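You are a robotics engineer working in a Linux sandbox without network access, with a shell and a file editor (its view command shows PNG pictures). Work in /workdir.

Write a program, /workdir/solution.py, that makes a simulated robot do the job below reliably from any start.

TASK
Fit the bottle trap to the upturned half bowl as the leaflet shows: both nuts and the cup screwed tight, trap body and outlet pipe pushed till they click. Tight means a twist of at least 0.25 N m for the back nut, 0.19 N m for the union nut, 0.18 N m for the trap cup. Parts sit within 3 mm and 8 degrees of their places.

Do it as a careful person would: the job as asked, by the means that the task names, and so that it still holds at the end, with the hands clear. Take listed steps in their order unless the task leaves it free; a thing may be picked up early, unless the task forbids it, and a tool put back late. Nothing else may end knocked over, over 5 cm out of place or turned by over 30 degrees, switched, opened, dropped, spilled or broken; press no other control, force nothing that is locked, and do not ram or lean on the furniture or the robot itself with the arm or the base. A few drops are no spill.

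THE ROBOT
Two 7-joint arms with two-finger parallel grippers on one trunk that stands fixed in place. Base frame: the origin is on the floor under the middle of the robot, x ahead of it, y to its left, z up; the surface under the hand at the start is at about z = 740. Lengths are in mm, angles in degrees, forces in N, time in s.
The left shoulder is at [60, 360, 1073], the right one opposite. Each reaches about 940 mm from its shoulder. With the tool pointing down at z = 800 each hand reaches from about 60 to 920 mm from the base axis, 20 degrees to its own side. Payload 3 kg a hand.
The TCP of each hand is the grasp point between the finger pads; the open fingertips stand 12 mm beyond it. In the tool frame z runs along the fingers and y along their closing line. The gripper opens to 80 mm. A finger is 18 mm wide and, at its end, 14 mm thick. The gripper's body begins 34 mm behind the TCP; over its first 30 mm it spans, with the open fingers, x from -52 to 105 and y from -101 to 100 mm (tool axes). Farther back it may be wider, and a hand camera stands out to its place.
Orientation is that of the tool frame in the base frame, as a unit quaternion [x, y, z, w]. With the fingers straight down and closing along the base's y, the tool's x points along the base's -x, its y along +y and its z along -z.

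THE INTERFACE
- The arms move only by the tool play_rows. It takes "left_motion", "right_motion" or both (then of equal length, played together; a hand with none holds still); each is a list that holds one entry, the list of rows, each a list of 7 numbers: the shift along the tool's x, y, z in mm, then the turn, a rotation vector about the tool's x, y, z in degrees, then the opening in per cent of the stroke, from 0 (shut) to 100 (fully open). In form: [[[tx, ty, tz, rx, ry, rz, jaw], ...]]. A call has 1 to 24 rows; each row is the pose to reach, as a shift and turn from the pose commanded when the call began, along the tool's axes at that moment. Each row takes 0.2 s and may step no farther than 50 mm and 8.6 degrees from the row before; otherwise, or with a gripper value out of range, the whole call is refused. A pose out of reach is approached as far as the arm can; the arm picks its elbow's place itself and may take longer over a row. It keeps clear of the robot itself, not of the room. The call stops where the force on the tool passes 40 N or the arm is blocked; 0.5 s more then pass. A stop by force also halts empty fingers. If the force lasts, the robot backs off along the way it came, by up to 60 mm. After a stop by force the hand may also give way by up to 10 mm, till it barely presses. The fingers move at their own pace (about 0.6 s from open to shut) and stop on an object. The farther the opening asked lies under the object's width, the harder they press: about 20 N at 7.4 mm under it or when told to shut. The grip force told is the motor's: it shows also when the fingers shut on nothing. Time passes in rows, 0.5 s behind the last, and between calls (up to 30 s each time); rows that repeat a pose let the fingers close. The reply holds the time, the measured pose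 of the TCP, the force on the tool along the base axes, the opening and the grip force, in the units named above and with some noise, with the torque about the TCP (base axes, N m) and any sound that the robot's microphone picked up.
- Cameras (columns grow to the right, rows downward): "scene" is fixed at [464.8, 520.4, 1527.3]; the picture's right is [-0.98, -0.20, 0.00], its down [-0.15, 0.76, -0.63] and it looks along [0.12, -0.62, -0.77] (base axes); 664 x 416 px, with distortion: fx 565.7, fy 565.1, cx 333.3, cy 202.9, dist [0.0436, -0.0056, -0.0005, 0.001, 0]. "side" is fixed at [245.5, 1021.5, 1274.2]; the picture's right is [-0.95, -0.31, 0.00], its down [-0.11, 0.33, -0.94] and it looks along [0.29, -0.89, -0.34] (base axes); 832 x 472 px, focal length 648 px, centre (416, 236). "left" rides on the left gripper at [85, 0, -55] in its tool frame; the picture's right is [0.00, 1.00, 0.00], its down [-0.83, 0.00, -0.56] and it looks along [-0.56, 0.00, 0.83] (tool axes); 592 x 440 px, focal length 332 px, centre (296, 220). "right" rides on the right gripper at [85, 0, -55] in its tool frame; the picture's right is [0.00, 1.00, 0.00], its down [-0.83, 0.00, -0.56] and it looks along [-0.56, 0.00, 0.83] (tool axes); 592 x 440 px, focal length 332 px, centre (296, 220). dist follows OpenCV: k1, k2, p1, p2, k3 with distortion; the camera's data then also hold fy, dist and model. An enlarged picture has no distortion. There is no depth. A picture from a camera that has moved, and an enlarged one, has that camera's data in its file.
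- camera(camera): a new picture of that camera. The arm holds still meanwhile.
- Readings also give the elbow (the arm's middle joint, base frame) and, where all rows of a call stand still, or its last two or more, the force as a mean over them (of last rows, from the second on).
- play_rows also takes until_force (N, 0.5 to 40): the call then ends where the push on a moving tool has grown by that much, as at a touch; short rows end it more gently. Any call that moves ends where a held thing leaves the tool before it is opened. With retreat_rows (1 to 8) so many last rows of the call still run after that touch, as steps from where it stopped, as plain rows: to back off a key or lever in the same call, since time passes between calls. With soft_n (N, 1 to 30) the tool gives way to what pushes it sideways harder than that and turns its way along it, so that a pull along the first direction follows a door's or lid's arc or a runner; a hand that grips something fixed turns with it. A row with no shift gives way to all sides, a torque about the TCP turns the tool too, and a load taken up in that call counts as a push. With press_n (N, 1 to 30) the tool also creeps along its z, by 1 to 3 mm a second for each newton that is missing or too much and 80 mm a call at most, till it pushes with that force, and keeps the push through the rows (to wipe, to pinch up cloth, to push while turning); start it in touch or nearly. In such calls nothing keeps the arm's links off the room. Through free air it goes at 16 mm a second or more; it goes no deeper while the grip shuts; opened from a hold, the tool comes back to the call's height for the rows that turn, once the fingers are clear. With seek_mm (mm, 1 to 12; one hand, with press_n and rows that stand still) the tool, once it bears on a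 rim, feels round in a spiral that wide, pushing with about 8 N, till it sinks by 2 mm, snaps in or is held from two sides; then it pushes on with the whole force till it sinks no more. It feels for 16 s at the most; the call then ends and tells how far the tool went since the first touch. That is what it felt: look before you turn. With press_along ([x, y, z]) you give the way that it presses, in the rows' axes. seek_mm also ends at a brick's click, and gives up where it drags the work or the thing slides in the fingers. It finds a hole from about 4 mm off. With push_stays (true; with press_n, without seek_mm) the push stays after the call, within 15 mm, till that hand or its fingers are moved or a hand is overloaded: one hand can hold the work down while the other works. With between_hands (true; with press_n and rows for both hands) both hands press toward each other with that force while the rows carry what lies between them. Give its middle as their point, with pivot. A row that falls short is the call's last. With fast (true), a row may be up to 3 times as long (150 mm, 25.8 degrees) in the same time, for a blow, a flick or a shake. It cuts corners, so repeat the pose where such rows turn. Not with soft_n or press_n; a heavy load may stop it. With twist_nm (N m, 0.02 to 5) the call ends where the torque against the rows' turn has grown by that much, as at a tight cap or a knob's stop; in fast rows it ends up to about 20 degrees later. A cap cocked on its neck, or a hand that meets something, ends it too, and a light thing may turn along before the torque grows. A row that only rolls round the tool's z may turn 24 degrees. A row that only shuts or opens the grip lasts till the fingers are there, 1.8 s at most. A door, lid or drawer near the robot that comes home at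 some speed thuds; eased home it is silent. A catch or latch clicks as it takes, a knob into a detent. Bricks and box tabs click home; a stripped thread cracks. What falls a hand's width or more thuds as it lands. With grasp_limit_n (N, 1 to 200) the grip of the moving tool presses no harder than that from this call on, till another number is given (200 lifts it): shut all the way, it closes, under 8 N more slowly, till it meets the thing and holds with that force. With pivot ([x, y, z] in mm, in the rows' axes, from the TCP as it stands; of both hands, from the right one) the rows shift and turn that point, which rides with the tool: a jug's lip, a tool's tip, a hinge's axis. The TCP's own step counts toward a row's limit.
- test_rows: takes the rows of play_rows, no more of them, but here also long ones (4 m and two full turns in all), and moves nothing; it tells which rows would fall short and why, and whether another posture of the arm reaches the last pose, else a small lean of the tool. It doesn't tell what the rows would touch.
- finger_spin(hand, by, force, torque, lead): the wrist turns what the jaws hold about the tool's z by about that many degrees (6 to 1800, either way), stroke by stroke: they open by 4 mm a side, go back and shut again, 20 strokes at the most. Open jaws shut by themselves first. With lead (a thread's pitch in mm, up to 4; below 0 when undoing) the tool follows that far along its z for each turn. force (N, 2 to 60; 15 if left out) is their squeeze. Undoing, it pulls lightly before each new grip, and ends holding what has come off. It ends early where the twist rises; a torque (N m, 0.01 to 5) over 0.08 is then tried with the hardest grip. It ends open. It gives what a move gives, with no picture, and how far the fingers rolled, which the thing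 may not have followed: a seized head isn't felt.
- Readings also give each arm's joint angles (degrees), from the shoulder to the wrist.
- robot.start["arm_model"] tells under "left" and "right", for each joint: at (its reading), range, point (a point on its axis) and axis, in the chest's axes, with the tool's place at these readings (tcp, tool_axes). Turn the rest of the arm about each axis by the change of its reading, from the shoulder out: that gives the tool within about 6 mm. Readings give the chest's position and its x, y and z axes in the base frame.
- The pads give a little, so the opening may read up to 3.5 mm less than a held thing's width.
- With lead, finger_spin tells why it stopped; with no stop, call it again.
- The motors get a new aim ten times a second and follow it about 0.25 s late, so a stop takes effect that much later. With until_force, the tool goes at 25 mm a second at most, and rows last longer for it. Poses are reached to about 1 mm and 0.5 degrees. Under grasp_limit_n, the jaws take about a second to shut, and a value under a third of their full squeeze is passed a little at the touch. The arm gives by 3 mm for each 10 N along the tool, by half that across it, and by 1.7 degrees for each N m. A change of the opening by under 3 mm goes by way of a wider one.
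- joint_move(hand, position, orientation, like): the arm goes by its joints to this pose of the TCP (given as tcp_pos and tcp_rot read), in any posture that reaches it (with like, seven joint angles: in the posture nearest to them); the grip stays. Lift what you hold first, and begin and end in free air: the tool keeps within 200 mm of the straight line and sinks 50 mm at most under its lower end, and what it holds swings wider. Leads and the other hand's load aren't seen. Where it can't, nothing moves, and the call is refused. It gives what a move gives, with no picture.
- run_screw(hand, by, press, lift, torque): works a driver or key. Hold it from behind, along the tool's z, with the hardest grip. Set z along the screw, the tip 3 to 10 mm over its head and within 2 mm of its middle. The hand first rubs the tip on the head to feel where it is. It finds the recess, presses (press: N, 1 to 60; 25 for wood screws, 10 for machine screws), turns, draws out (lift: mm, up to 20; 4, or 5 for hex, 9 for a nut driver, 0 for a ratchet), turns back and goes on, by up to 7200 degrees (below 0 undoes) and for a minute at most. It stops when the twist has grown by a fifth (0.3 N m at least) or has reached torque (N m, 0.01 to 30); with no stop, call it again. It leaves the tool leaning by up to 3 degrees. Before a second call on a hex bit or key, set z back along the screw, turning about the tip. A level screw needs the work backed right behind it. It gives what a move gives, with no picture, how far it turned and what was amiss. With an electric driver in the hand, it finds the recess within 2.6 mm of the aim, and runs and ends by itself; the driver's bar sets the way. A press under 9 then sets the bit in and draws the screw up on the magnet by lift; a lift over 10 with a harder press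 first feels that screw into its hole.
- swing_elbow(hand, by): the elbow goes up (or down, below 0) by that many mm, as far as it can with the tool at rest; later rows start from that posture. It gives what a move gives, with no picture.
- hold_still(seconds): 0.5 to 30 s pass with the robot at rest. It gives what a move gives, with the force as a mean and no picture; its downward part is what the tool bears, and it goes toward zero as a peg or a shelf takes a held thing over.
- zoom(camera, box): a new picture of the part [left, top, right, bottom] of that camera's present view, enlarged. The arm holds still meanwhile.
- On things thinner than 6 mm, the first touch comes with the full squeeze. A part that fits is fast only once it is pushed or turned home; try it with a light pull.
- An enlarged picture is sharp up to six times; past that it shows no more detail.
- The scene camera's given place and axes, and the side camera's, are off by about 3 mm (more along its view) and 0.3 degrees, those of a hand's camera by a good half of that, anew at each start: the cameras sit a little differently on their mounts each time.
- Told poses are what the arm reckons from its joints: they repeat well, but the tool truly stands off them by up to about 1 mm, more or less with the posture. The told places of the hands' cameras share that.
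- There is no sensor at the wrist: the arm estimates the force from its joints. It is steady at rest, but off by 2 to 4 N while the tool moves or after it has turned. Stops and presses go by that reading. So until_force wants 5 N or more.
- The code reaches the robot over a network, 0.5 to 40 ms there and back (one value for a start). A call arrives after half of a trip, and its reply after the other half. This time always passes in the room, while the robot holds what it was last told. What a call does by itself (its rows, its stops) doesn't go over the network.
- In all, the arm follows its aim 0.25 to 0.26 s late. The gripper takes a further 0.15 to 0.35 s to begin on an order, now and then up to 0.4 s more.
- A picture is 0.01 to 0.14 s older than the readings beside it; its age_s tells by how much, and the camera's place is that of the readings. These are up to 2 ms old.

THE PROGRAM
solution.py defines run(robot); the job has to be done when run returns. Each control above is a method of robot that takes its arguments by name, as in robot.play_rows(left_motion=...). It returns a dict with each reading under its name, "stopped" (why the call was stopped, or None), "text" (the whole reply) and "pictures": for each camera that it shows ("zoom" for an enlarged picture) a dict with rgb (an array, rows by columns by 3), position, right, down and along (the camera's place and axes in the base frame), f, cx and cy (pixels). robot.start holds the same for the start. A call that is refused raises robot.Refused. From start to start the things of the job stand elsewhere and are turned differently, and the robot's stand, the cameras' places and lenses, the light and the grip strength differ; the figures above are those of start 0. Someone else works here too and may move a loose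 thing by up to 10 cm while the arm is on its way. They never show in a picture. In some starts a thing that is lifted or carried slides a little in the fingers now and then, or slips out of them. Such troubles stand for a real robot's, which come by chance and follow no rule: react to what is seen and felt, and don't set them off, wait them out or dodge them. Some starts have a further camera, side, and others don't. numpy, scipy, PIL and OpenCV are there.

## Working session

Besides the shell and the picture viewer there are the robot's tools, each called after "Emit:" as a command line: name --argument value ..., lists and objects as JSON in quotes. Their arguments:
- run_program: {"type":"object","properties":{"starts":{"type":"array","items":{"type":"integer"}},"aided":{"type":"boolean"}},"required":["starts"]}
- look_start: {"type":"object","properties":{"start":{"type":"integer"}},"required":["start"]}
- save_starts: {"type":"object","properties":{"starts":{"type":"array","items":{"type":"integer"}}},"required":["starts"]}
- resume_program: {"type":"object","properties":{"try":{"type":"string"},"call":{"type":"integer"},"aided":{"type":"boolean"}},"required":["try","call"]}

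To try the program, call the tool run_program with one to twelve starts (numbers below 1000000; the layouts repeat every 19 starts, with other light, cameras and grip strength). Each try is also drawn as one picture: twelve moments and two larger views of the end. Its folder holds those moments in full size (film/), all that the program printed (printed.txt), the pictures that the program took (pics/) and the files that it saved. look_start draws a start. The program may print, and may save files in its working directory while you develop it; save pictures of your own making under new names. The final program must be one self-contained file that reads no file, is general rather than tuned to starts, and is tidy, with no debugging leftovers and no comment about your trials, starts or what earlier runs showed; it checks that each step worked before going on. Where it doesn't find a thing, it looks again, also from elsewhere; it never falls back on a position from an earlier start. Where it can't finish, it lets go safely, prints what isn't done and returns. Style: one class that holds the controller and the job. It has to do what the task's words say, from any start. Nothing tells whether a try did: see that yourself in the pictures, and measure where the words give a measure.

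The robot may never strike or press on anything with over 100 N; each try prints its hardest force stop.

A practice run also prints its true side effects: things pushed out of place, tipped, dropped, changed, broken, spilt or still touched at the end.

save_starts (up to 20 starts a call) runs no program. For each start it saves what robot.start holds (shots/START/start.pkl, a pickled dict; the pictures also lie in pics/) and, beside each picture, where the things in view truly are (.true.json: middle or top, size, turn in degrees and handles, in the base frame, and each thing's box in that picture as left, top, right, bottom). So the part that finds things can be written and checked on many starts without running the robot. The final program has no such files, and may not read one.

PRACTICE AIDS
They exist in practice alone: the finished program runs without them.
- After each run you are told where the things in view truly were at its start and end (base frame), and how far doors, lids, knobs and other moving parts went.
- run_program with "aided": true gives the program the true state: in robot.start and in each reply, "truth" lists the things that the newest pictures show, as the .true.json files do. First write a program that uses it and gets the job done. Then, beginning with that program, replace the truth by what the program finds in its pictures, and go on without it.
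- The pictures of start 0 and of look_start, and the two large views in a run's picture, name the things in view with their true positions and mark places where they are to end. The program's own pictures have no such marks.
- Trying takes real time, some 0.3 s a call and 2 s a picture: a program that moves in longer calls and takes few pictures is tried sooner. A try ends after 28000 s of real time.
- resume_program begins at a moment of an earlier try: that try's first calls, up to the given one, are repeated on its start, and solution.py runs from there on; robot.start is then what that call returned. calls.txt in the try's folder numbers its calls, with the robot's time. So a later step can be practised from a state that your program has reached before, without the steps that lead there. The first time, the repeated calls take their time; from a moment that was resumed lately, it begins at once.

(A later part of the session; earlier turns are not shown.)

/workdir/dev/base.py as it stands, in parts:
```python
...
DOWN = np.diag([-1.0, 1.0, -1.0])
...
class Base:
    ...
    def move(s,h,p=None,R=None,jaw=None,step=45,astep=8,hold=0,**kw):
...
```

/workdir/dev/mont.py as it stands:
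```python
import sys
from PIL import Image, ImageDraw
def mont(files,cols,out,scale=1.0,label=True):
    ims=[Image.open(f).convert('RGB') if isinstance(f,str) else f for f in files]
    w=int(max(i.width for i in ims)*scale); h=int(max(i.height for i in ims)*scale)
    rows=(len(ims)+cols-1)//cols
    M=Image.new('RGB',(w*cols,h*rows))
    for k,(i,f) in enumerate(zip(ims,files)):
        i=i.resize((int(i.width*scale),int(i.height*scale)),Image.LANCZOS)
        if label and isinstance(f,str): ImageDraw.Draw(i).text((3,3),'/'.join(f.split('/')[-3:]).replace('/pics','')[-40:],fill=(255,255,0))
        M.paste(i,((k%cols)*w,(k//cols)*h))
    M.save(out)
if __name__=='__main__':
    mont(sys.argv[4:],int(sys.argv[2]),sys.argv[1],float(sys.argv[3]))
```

View /workdir/dev/v.png

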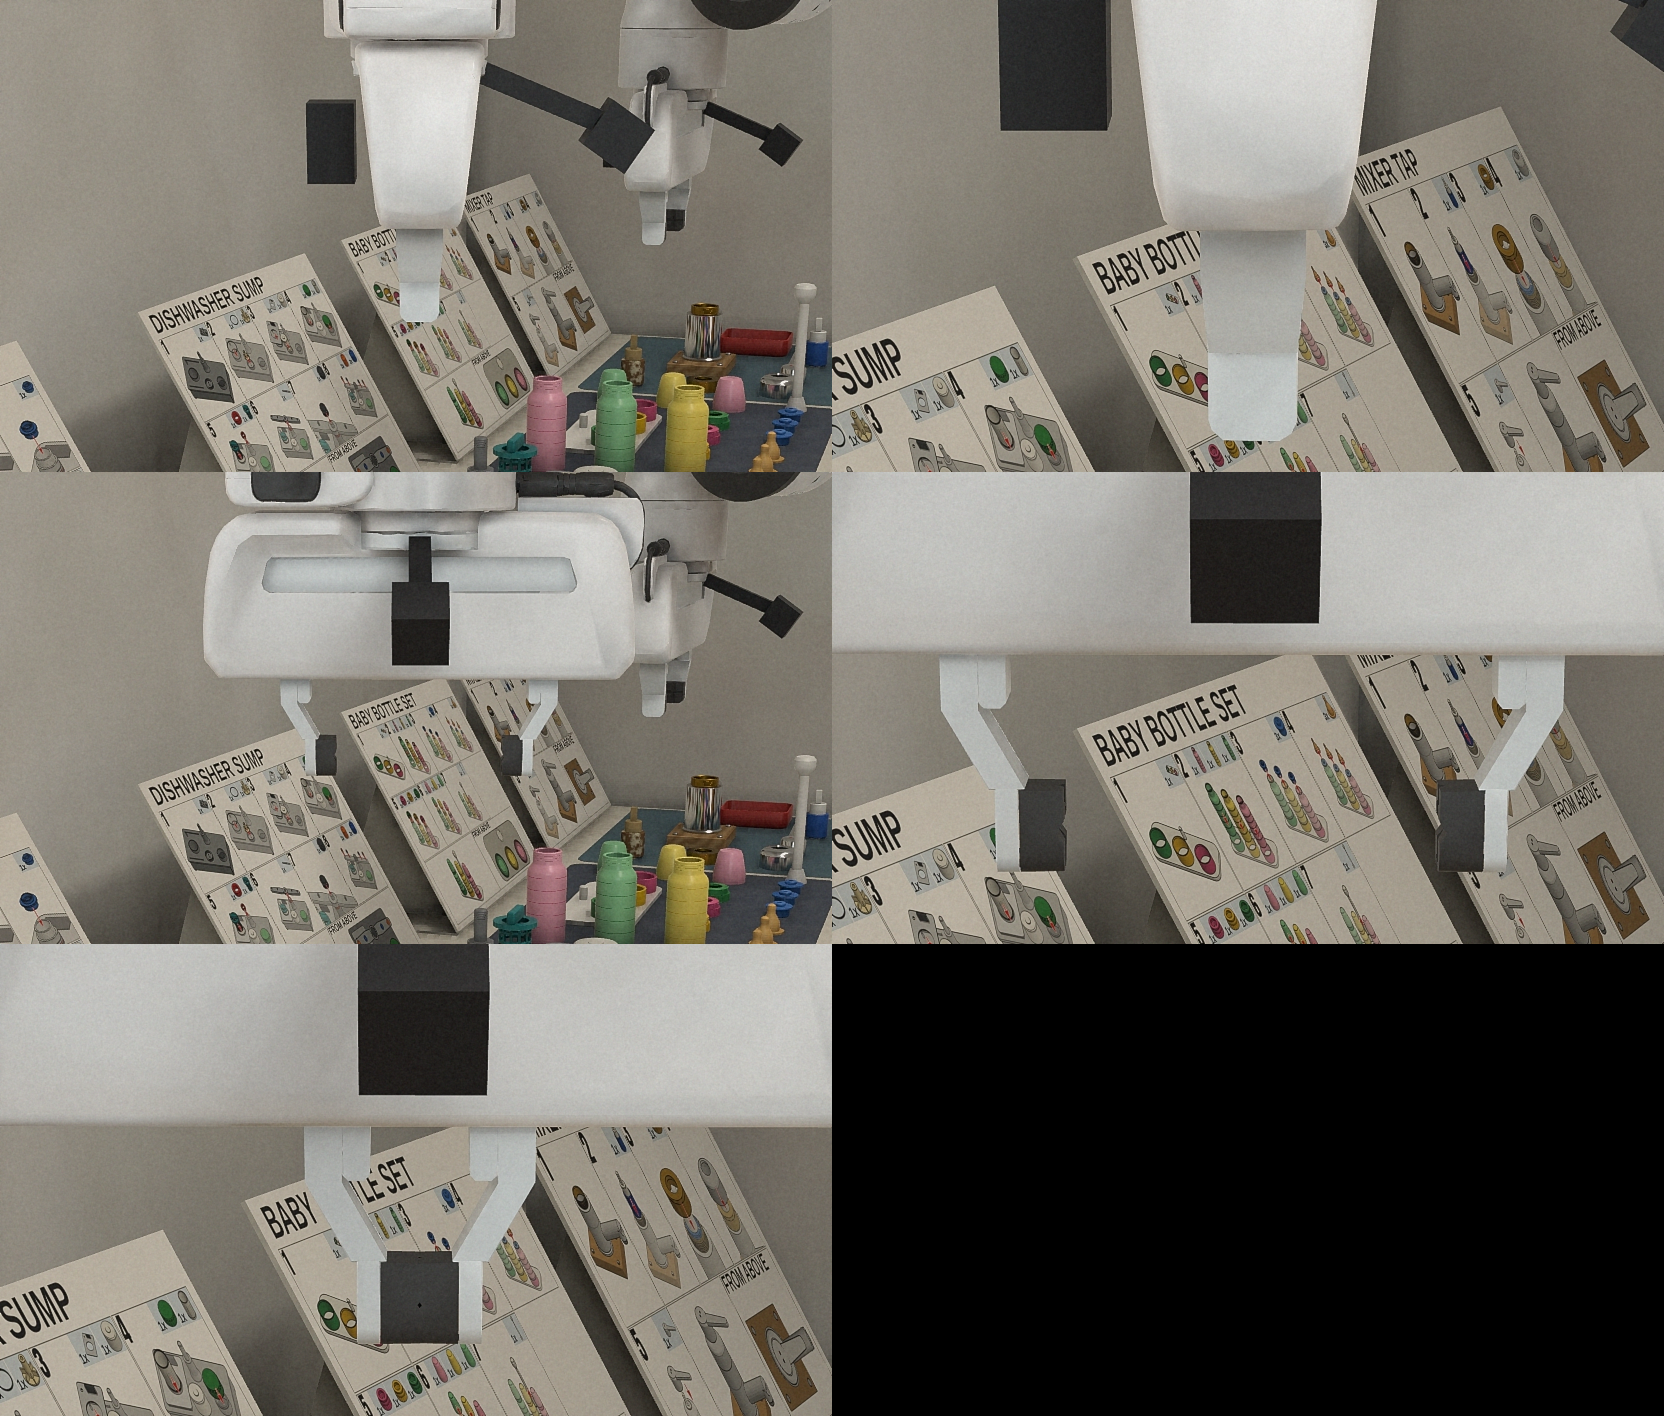

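View /workdir/dev/v2.png

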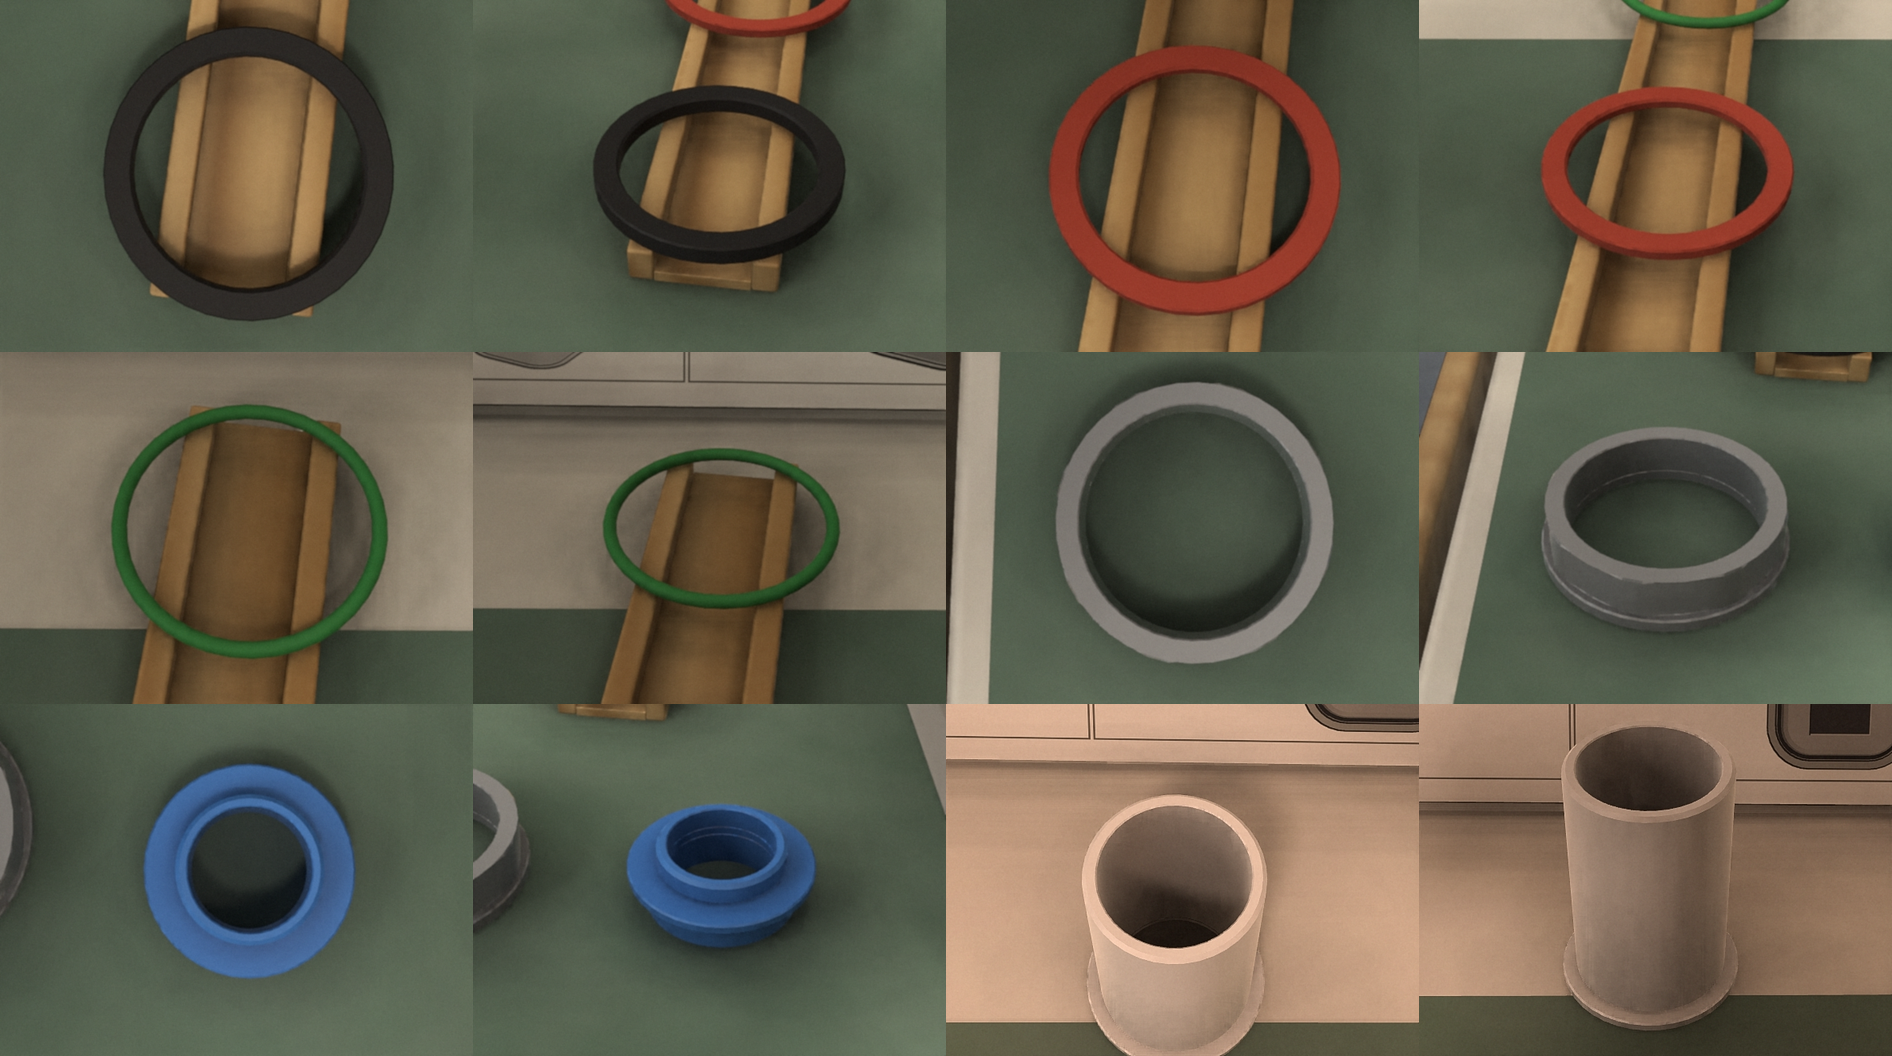

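View /workdir/dev/v3.png

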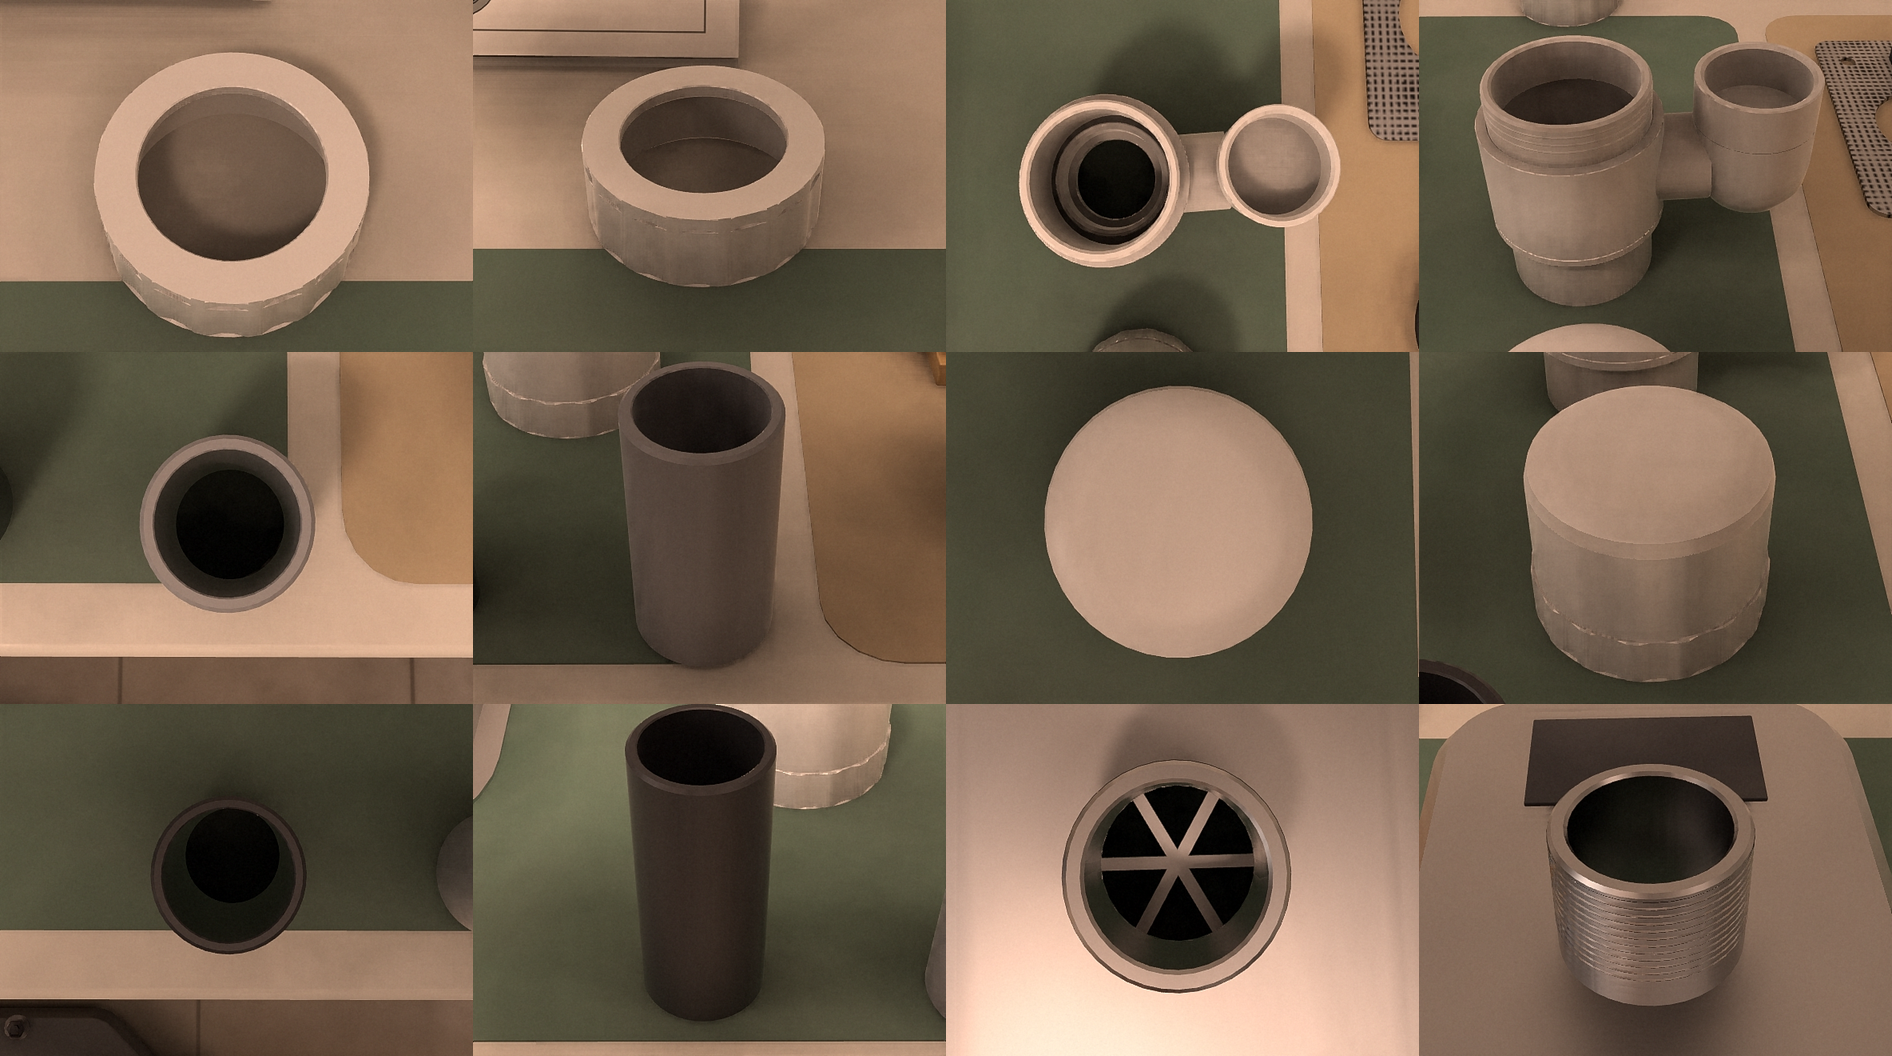

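```bash
cd /workdir; cat > dev/p2.py <<'E'
import pickle,sys; sys.path.insert(0,'dev')
import numpy as np, cv2
from scipy.optimize import minimize
from scipy.signal import find_peaks
from mont import mont
from PIL import Image
out,T=pickle.load(open('runs/005_start0/prof.pkl','rb'))
def proj(c,P):
    d=P-c['position']; z=d@c['along']
    return c['cx']+c['f']*(d@c['right'])/z, c['cy']+c['f']*(d@c['down'])/z
def polar(c,x,y,z,rs,n=180):
    a=np.linspace(0,2*np.pi,n,endpoint=False)
    P=np.stack([x+np.outer(rs,np.cos(a)),y+np.outer(rs,np.sin(a)),np.full((len(rs),n),z)],-1)
    u,v=proj(c,P)
    return cv2.remap(np.sqrt(c['rgb'].astype(np.float32)),(u-.5).astype(np.float32),(v-.5).astype(np.float32),cv2.INTER_LINEAR)
rs=np.arange(9,34,0.1)
ims=[]
for n,t in T.items():
    if n+' top' not in out: continue
    for view in ('top','obl'):
        c=out[n+' '+view][0]; z=t['foot_top_z'][1]; cs=[np.array(t['centre'][:2])]
        if 'body' in n:
            d=np.array([np.cos(np.radians(t['yaw'])),np.sin(np.radians(t['yaw']))]); cs=[cs[0]-24*d,cs[0]+33*d]
        for x0 in cs:
            def prof(x):
                I=polar(c,x[0],x[1],z,rs); g=np.linalg.norm(np.gradient(cv2.GaussianBlur(I,(0,0),1),axis=0),axis=2); return np.sqrt(g).mean(1)
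            best=max(((prof(x0+[i,j])**6).sum(),i,j) for i in np.arange(-4,4.1,.5) for j in np.arange(-4,4.1,.5))
            x=minimize(lambda x:-(prof(x)**6).sum(),x0+best[1:],method='Nelder-Mead',options=dict(xatol=.01,initial_simplex=x0+best[1:]+np.array([[0,0],[.3,0],[0,.3]]))).x
            p=prof(x); pk=find_peaks(p,prominence=0.03)[0]
            print(n,view,np.round(x,2),np.round(x-x0,2),[(round(rs[i],1).item(),round(p[i].item(),2)) for i in pk])
            if view=='obl' :
                # profile ruler: front line of the part
                im=cv2.resize(c['rgb'],None,fx=1.5,fy=1.5,interpolation=cv2.INTER_CUBIC).copy()
                r=t['size'][1]/2 if 'bowl' not in n else 22.5
                for zz in range(740,int(z)+1,1):
                    if 'bowl' in n and zz<800: continue
                    u,v=proj(c,np.array([x[0]-r,x[1],zz])); u,v=int(u*1.5),int(v*1.5)
                    cv2.line(im,(u,v),(u+(16 if zz%10==0 else 9 if zz%5==0 else 4),v),(255,255,0),1)
                ims.append(Image.fromarray(im).rotate(180))
mont(ims[:1]+ims[3:5]+ims[7:],3,'dev/v.png',0.75)
E
python3 dev/p2.py
```

```text
upturned half bowl top [603.87 -71.89] [1.87 1.11] [(11.1, 0.4), (13.1, 0.52), (13.9, 0.43), (18.0, 0.42), (18.9, 1.16), (19.8, 1.08), (22.6, 1.04), (23.4, 1.33)]
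upturned half bowl obl [603.1  -71.64] [1.1  1.36] [(11.4, 0.23), (13.8, 0.25), (14.6, 0.25), (18.9, 1.52), (20.8, 0.26), (21.8, 0.31), (23.5, 0.98), (26.0, 0.3), (26.6, 0.3), (28.1, 0.25), (28.8, 0.26), (30.3, 0.25), (30.8, 0.26), (32.8, 0.23)]
rubber washer top [632.08  99.9 ] [ 1.08 -3.1 ] [(11.1, 0.34), (16.6, 0.37), (23.3, 0.85), (24.3, 0.61), (29.7, 0.93), (31.0, 0.22)]
rubber washer obl [631.94 100.11] [ 0.94 -2.89] [(11.5, 0.28), (19.1, 0.36), (23.9, 0.62), (29.9, 0.77), (33.3, 0.28)]
fibre washer top [721.26  87.85] [ 1.26 -3.15] [(11.2, 0.34), (16.7, 0.33), (23.8, 0.77), (29.8, 0.71)]
fibre washer obl [721.26  87.79] [ 1.26 -3.21] [(11.3, 0.29), (16.5, 0.3), (23.8, 0.68), (29.9, 0.64)]
flanged seal top [523.08  69.6 ] [ 2.08 -3.4 ] [(11.8, 0.7), (12.9, 0.98), (14.5, 0.58), (15.3, 0.48), (16.4, 0.3), (21.7, 0.83)]
flanged seal obl [523.14  69.57] [ 2.14 -3.43] [(9.5, 0.22), (12.9, 0.9), (14.6, 0.35), (16.0, 0.43), (20.3, 0.22), (28.0, 0.22)]
flanged tailpiece top [802.98 -94.15] [1.98 1.85] [(9.7, 0.21), (16.0, 1.38), (18.2, 0.49), (18.9, 0.56), (27.0, 0.21), (33.1, 0.24)]
flanged tailpiece obl [803.69 -94.03] [2.69 1.97] [(16.0, 1.17), (18.1, 0.32), (18.8, 0.27), (19.8, 0.31), (26.3, 0.29), (29.3, 0.26), (31.5, 0.24), (32.4, 0.23), (33.3, 0.22)]
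dip tube top [ 423.31 -307.1 ] [2.31 1.9 ] [(10.6, 0.58), (11.4, 0.58), (12.3, 0.32), (13.9, 0.33), (15.0, 1.28), (17.1, 0.71), (18.0, 1.04), (26.6, 0.23), (32.0, 0.17), (32.7, 0.18)]
dip tube obl [ 423.15 -306.79] [2.15 2.21] [(9.4, 0.23), (15.0, 1.18), (17.6, 0.42), (18.7, 0.31), (21.6, 0.29), (27.1, 0.18), (29.8, 0.17), (30.9, 0.16), (32.0, 0.16), (33.2, 0.15)]
cup seal top [810.45  75.76] [ 1.45 -3.24] [(11.2, 0.31), (16.7, 0.26), (25.0, 0.79), (28.3, 0.91)]
cup seal obl [810.02  75.6 ] [ 1.02 -3.4 ] [(11.3, 0.29), (18.1, 0.25), (25.0, 0.62), (28.5, 0.71)]
back nut top [531.68 148.11] [ 1.68 -2.89] [(20.8, 0.22), (22.1, 0.65), (23.7, 0.95), (28.3, 1.03)]
back nut obl [531.64 147.8 ] [ 1.64 -3.2 ] [(11.1, 0.22), (23.8, 0.86), (28.5, 0.63)]
union nut top [ 808.11 -230.59] [2.11 1.41] [(13.1, 0.23), (18.1, 0.29), (19.5, 1.31), (28.3, 0.9), (31.8, 0.25), (33.7, 0.24)]
union nut obl [ 808.5 -230.7] [2.5 1.3] [(9.6, 0.18), (15.6, 0.28), (19.6, 1.23), (28.1, 0.55), (28.5, 0.66), (31.7, 0.23)]
trap body top [ 616.37 -258.37] [ 2.46 -3.28] [(9.2, 0.3), (12.1, 1.59), (15.0, 0.64), (16.8, 0.62), (17.5, 0.57), (18.8, 0.6), (20.1, 0.83), (21.5, 0.38), (23.8, 0.41), (26.9, 0.4), (30.3, 0.35)]
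trap body top [ 620.97 -309.54] [2.09 2.33] [(9.6, 0.24), (13.1, 0.29), (16.1, 1.0), (16.6, 0.27), (17.3, 0.61), (19.1, 1.06), (27.1, 0.17), (28.6, 0.18), (31.5, 0.21)]
trap body obl [ 616.28 -253.06] [2.38 2.03] [(9.8, 0.2), (21.9, 1.04), (23.7, 0.3), (25.2, 0.71), (27.7, 0.21), (30.2, 0.21)]
trap body obl [ 617.52 -309.45] [-1.36  2.43] [(9.7, 0.17), (16.0, 0.93), (18.4, 0.34), (19.4, 0.37), (24.3, 0.24), (26.2, 0.25), (30.1, 0.24), (31.2, 0.27)]
trap cup top [ 525.61 -262.91] [2.61 1.09] [(26.8, 0.34), (27.4, 1.54)]
trap cup obl [ 521.28 -262.7 ] [-1.72  1.3 ] [(27.0, 0.91), (31.1, 0.21)]
outlet pipe top [ 428.28 -230.91] [2.28 2.09] [(9.4, 0.31), (13.8, 0.99), (15.2, 0.84), (15.9, 1.05), (20.0, 0.19), (21.1, 0.18), (25.0, 0.21), (30.0, 0.2), (33.5, 0.19)]
outlet pipe obl [ 428.67 -230.85] [2.67 2.15] [(9.3, 0.28), (13.5, 1.37), (15.6, 0.7), (24.4, 0.17), (25.4, 0.16), (26.6, 0.16), (27.9, 0.17), (29.6, 0.17), (31.1, 0.16), (33.3, 0.16)]
```

View /workdir/dev/v.png

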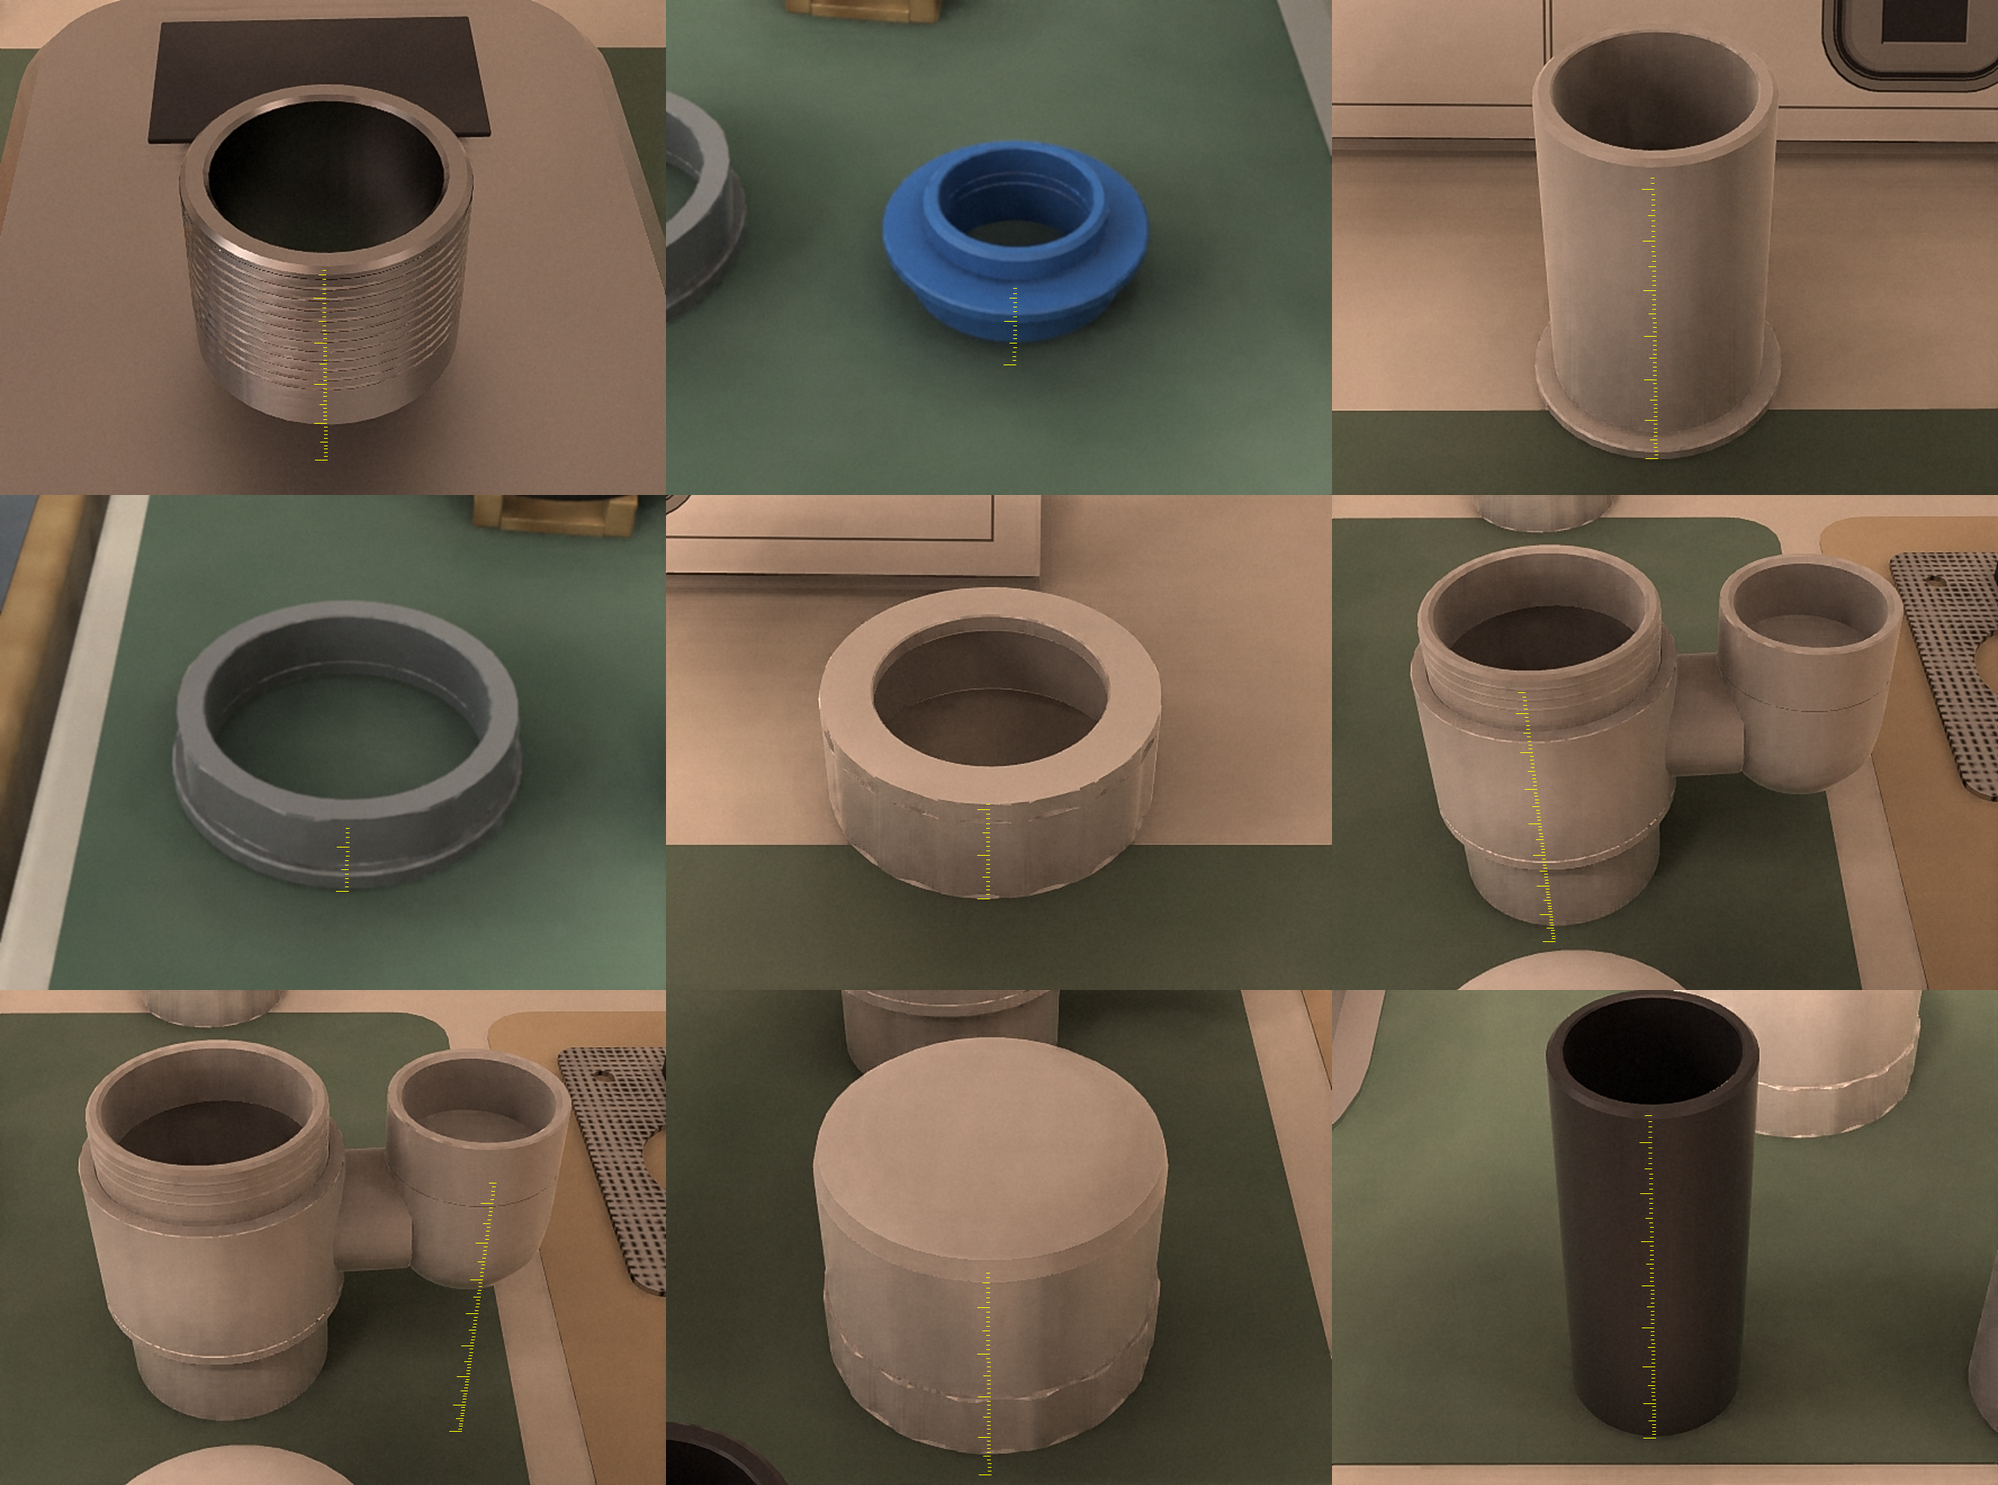

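```bash
cd /workdir; python3 - <<'E'
import pickle,numpy as np,json,glob
from scipy.spatial.transform import Rotation as Rot
for s in range(0,19,2):
    st=pickle.load(open(f'shots/{s}/start.pkl','rb'))
    for h in ('left','right'):
        c=st['pictures'][h]; R=Rot.from_quat(st[h+'_tcp_rot']).as_matrix(); p=np.array(st[h+'_tcp_pos'])
        print(s,h,np.round(R.T@(c['position']-p),1),np.round(R.T@c['along'],4),c['f'],end=' | ')
    print()
S={}
for f in glob.glob('shots/*/pics/*.true.json'):
    for t in json.load(open(f))['things']: S.setdefault(t['name'],set()).add((tuple(t['size']),tuple(t['foot_top_z']),t['tilt'],tuple(k for k in t if k not in('name','centre','size','yaw','tilt','foot_top_z','box'))))
for k,v in S.items(): print(k,v)
E
cat runs/004_start0/pics/006_zoom.json; cat runs/005_start0/calls.txt | head -20; python3 -c "import cv2,scipy,numpy;print(cv2.__version__,scipy.__version__,numpy.__version__)"
```

```text
0 left [ 85.   -0.5 -54.3] [-5.619e-01  8.000e-04  8.272e-01] 332.3 | 0 right [ 83.9   0.3 -54.9] [-0.5624  0.0009  0.8269] 332.3 | 
2 left [ 84.8  -0.5 -54.5] [-0.5618  0.002   0.8273] 332.3 | 2 right [ 84.2   1.8 -54.6] [-0.5611  0.001   0.8277] 332.3 | 
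4 left [ 84.7   0.4 -54.9] [-5.630e-01 -8.000e-04  8.265e-01] 332.3 | 4 right [ 86.7   0.6 -54.5] [-0.564  -0.0014  0.8257] 332.3 | 
6 left [ 84.5   0.2 -54.6] [-5.616e-01  6.000e-04  8.274e-01] 332.3 | 6 right [ 85.9   1.3 -54.3] [-5.624e-01 -3.000e-04  8.270e-01] 332.3 | 
8 left [ 84.5   0.  -54.8] [-0.5619 -0.0015  0.8272] 332.3 | 8 right [ 85.2   2.2 -54.6] [-0.5623 -0.0025  0.827 ] 332.3 | 
10 left [ 84.7   0.3 -54.5] [-5.616e-01 -2.000e-04  8.274e-01] 332.3 | 10 right [ 86.6   0.1 -54.7] [-5.607e-01 -6.000e-04  8.280e-01] 332.3 | 
12 left [ 84.5   0.2 -54.6] [-5.618e-01  4.000e-04  8.273e-01] 332.3 | 12 right [ 85.5   1.8 -54.3] [-5.635e-01  8.000e-04  8.262e-01] 332.3 | 
14 left [ 84.8  -0.2 -54.6] [-5.626e-01  7.000e-04  8.268e-01] 332.3 | 14 right [ 83.4   0.4 -54.7] [-5.619e-01 -7.000e-04  8.271e-01] 332.3 | 
16 left [ 85.7   0.  -54.5] [-0.5612 -0.0009  0.8277] 332.3 | 16 right [ 84.9  -1.6 -54.5] [-0.5618 -0.0009  0.8273] 332.3 | 
18 left [ 85.5   0.1 -54.5] [-0.5624  0.0013  0.8269] 332.3 | 18 right [ 84.8  -2.1 -54.5] [-0.5626  0.002   0.8267] 332.3 | 
upturned half bowl {((174.0, 274.0, 106.0), (740.0, 846.0), 0, ())}
rubber washer {((60.0, 60.0, 5.0), (749.0, 754.0), 0, ())}
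fibre washer {((60.0, 60.0, 3.0), (749.0, 752.0), 0, ())}
flanged seal {((45.0, 45.0, 17.0), (740.0, 757.0), 0, ())}
flanged tailpiece {((45.0, 45.0, 62.0), (740.0, 802.0), 0, ())}
dip tube {((36.0, 36.0, 68.0), (740.0, 808.0), 0, ())}
cup seal {((57.0, 57.0, 3.0), (749.0, 752.0), 0, ())}
back nut {((60.0, 60.0, 14.0), (740.0, 754.0), 0, ())}
union nut {((56.0, 56.0, 21.0), (740.0, 761.0), 0, ())}
trap body {((105.0, 57.0, 75.0), (740.0, 815.0), 0, ())}
trap cup {((59.0, 59.0, 47.0), (740.0, 787.0), 0, ())}
outlet pipe {((32.0, 32.0, 75.0), (740.0, 815.0), 0, ())}
blue filter cartridge {((41.0, 39.0, 84.0), (740.0, 824.0), 0, ())}
sump seal {((61.0, 61.0, 4.0), (749.0, 753.0), 0, ())}
flat screen {((84.0, 128.0, 20.0), (740.0, 760.0), 0, ())}
seal rest {((34.0, 66.0, 9.0), (740.0, 749.0), 0, ())}
fine filter {((46.0, 46.0, 58.0), (740.0, 798.0), 0, ())}
blue nozzle {((16.0, 16.0, 15.0), (740.0, 755.0), 0, ())}
white filter cartridge {((41.0, 39.0, 84.0), (740.0, 824.0), 0, ())}
washer rest {((34.0, 236.0, 9.0), (740.0, 749.0), 0, ())}
outlet elbow {((33.0, 18.0, 30.0), (748.0, 778.0), 0, ())}
black filter cartridge {((41.0, 39.0, 84.0), (740.0, 824.0), 0, ())}
end stopper {((30.0, 30.0, 22.0), (743.0, 765.0), 0, ())}
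{"position": [619.1, -51.1, 1083.3], "right": [-0.0006, 1.0, 0.0019], "down": [0.5137, -0.0014, 0.8579], "along": [0.8579, 0.0015, -0.5137], "f": 1461.9, "cx": 234.4, "cy": -13.2, "age_s": 0.036}1 2.4 s play_rows
2 3.9 s play_rows
3 3.9 s zoom
4 4.0 s zoom
5 7.3 s play_rows
6 7.3 s zoom
7 7.4 s zoom
8 9.9 s play_rows
9 9.9 s zoom
10 12.3 s play_rows
11 13.9 s play_rows
12 16.0 s play_rows
13 16.1 s zoom
14 18.2 s play_rows
15 18.2 s zoom
16 19.1 s play_rows
17 20.9 s play_rows
18 20.9 s zoom
19 22.2 s play_rows
20 22.2 s zoom
4.12.0 1.16.1 2.3.5
```

Emit:
look_start --start 11

```text
time: 0.0
left_tcp_pos: [554.8, 245.4, 1121.9]
left_tcp_rot: [-0.001, 1.0, 0.0, -0.001]
left_force: [0.0, 0.0, 0.0]
left_wrist_torque: [0.0, 0.0, 0.0]
left_width: 79.9
left_gripper_force: 0.1
left_joint angles: [6.7, -8.8, 6.0, 121.0, 1.0, 67.8, 12.3]
left_elbow: [91.0, 348.1, 1397.9]
right_tcp_pos: [612.0, -282.6, 1110.6]
right_tcp_rot: [0.0, 1.0, 0.0, 0.0]
right_force: [0.0, 0.0, 0.0]
right_wrist_torque: [0.0, 0.0, 0.0]
right_width: 79.9
right_gripper_force: 0.1
right_joint angles: [5.2, 0.1, 2.8, 112.5, 0.0, 67.4, 8.0]
right_elbow: [142.0, -349.0, 1389.2]
chest position: [0.1, -0.0, 1072.9]
chest axes: [[1.0, 0.0, 0.0], [0.0, 1.0, 0.0], [0.0, 0.0, 1.0]]
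pictures: runs/006_start11/pics/000_scene.png, runs/006_start11/pics/000_right.png, runs/006_start11/pics/000_left.png, runs/006_start11/pics/000_side.png
```

```bash
cd /workdir; python3 - <<'E'
import pickle,numpy as np
from scipy.spatial.transform import Rotation as Rot
out,T=pickle.load(open('runs/005_start0/prof.pkl','rb'))
for k,(c,(p,R)) in list(out.items())[5:]:
    print(k,np.round(R.T@(c['position']-p),1),np.round(R.T@c['along'],4),np.round(R.T@c['right'],4),c['age_s'],p,np.round(Rot.from_matrix(R@np.diag([-1,1,-1])).as_rotvec(degrees=True),2))
E
```

```text
rubber washer top [ 85.   -0.5 -54.4] [-5.627e-01  5.000e-04  8.267e-01] [ 8.e-04  1.e+00 -1.e-04] 0.042 [684.8 102.5 857.5] [ 0.12 24.96 -0.23]
rubber washer obl [ 85.1  -0.1 -54.9] [-5.610e-01  7.000e-04  8.278e-01] [-2.e-04  1.e+00 -9.e-04] 0.036 [557.4 102.6 869.4] [  0.11 -14.93   0.23]
fibre washer top [ 84.9  -0.1 -54.4] [-5.630e-01 -2.000e-04  8.265e-01] [-2.e-04  1.e+00  1.e-04] 0.039 [714.7  90.8 886.9] [0.   0.11 0.11]
fibre washer obl [ 85.1  -0.4 -54.6] [-0.5616  0.0018  0.8274] [ 0.0011  1.     -0.0014] 0.029 [646.5  90.7 869.2] [ -0.11 -15.17  -0.23]
cup seal top [ 84.6  -0.3 -54.6] [-0.5627  0.      0.8267] [-2.e-04  1.e+00 -2.e-04] 0.037 [803.4  78.7 886.5] [-0.11  0.11  0.11]
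cup seal obl [ 85.   -0.4 -55. ] [-0.5622  0.0011  0.827 ] [-6.0e-04  1.0e+00 -1.6e-03] 0.038 [735.4  78.5 869.5] [  0.11 -15.06   0.23]
back nut top [ 84.6  -0.1 -54.7] [-5.623e-01 -1.000e-04  8.269e-01] [-0.e+00  1.e+00  1.e-04] 0.044 [583.8 150.  858.3] [-0.12 24.96 -0.12]
back nut obl [ 85.   -0.6 -54.6] [-0.5621  0.0012  0.8271] [ 1.5e-03  1.0e+00 -4.0e-04] 0.035 [456.2 150.4 865.5] [  0.11 -14.93  -0.11]
flanged seal top [ 84.6  -0.3 -54.5] [-5.621e-01  7.000e-04  8.270e-01] [1.5e-03 1.0e+00 2.0e-04] 0.04 [574.2  72.2 861. ] [ 0.12 25.07 -0.23]
flanged seal obl [ 84.8  -0.2 -54.9] [-0.5605  0.0009  0.8282] [-6.0e-04  1.0e+00 -1.5e-03] 0.034 [447.6  72.2 867.1] [  0.   -15.06   0.23]
flanged tailpiece top [ 83.7   0.4 -54.5] [-5.618e-01  1.000e-04  8.273e-01] [-1.e-04  1.e+00 -2.e-04] 0.021 [795.3 -95.9 937.3] [0.   0.   0.11]
flanged tailpiece obl [ 83.9   0.2 -54.6] [-0.5614  0.0018  0.8275] [ 0.0016  1.     -0.0011] 0.048 [726.5 -96.5 890.4] [  0.11 -15.06  -0.11]
union nut top [ 84.1   0.4 -54.7] [-0.5615  0.0017  0.8274] [ 8.0e-04  1.0e+00 -1.4e-03] 0.032 [ 800.7 -232.3  896.3] [-0.11  0.    0.  ]
union nut obl [ 83.9  -0.1 -54.6] [-0.5602  0.0017  0.8283] [ 0.0013  1.     -0.0012] 0.029 [ 732.2 -232.5  870.2] [ -0.23 -15.06  -0.11]
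trap body top [ 83.6   0.3 -55.2] [-5.627e-01 -6.000e-04  8.267e-01] [3.e-04 1.e+00 9.e-04] 0.034 [ 668.8 -278.9  919.7] [-0.12 25.07  0.23]
trap body obl [ 83.8  -0.  -54.3] [-0.5627  0.0009  0.8267] [ 2.e-04  1.e+00 -1.e-03] 0.048 [ 541.5 -278.8  896.4] [  0.11 -14.95   0.  ]
dip tube top [ 83.7   0.3 -54.9] [-5.629e-01  7.000e-04  8.266e-01] [2.2e-03 1.0e+00 7.0e-04] 0.028 [ 474.6 -309.2  912.8] [ 0.12 25.07  0.12]
dip tube obl [ 83.9   0.7 -54.4] [-0.5603  0.0011  0.8283] [-1.0e-04  1.0e+00 -1.4e-03] 0.031 [ 356.5 -310.   894.8] [ -0.11 -12.17  -0.11]
trap cup top [ 83.7   0.5 -55.2] [-0.5625  0.      0.8269] [1.1e-03 1.0e+00 7.0e-04] 0.026 [ 585.7 -264.2  881. ] [ 0.   28.13  0.  ]
trap cup obl [ 84.2   0.3 -54.4] [-0.5621  0.0009  0.8271] [ 1.e-04  1.e+00 -1.e-03] 0.041 [ 458.  -264.6  879.1] [ -0.11 -12.06   0.  ]
outlet pipe top [ 83.7   0.5 -55.4] [-5.630e-01  2.000e-04  8.265e-01] [1.1e-03 1.0e+00 6.0e-04] 0.046 [ 489.7 -234.1  914.1] [ 0.   28.13  0.12]
outlet pipe obl [ 83.9   0.3 -54.4] [-0.563   0.0013  0.8265] [ 1.9e-03  1.0e+00 -3.0e-04] 0.05 [ 361.8 -234.1  896.7] [  0.   -12.06  -0.11]
upturned half bowl top [ 83.9  -0.2 -54.8] [-0.5627  0.0021  0.8268] [ 2.9e-03  1.0e+00 -7.0e-04] 0.048 [667.8 -73.2 936.2] [ 0.   27.66  0.12]
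upturned half bowl obl [ 84.    0.4 -54.3] [-0.5615  0.0013  0.8275] [ 1.4e-03  1.0e+00 -7.0e-04] 0.019 [540.4 -73.6 941.1] [  0.   -11.93  -0.11]
```

View /workdir/runs/006_start11/pics/000_side.png

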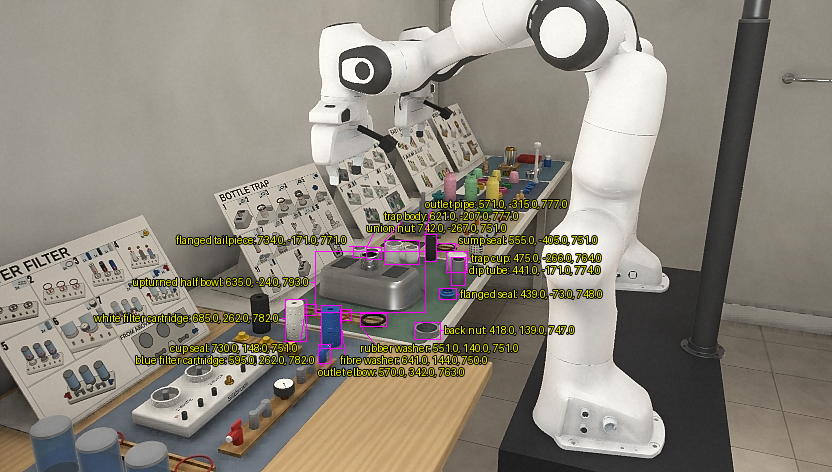

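```bash
cd /workdir; cat dev/base.py > solution.py; cat >> solution.py <<'E'
np.set_printoptions(suppress=True,precision=2,linewidth=200)
def run(robot):
    b=Base(robot); h='right'
    def rep(tag,r):
        R=Rot.from_quat(r[h+'_tcp_rot']).as_matrix()
        print(tag,r['time'],r[h+'_tcp_pos'],Rot.from_matrix(R@DOWN).as_rotvec(degrees=True),r[h+'_force'],r[h+'_wrist_torque'],r[h+'_width'])
    def cam():
        r=robot.camera(camera=h); c=r['pictures'][h]
        Rc=np.stack([c['right'],c['down'],c['along']],1); a=np.radians(34.2)
        M=np.array([[0,1,0],[-np.cos(a),0,-np.sin(a)],[-np.sin(a),0,np.cos(a)]]).T
        R=Rc@M.T
        print('   cam',c['position']-R@[85,0,-55],Rot.from_matrix(R@DOWN).as_rotvec(degrees=True),list(r))
    for P in ([600,-200,950],[600,-200,930],[600.5,-200,930],[601,-200,930],[601,-199.5,930]):
        r=b.move(h,P,DOWN); rep(P,r); cam()
        for k in range(3):
            r=robot.hold_still(seconds=0.5); rep('  still',r)
        cam();cam()
    r=robot.test_rows(right_motion=[[[0,0,0,0,0,90,100],[-400,0,0,0,0,0,100]]]); print(r)
    r=robot.test_rows(right_motion=[[[0,0,0,0,0,90,100],[0,0,0,0,0,170,100]]]); print(r)
    r=robot.test_rows(right_motion=[[[0,0,0,0,0,-90,100],[0,0,0,0,0,-170,100]]]); print(r)
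    r=robot.test_rows(right_motion=[[[0,0,10,0,0,0,100]]]); print(r)
E
```

```text
(no output)
```

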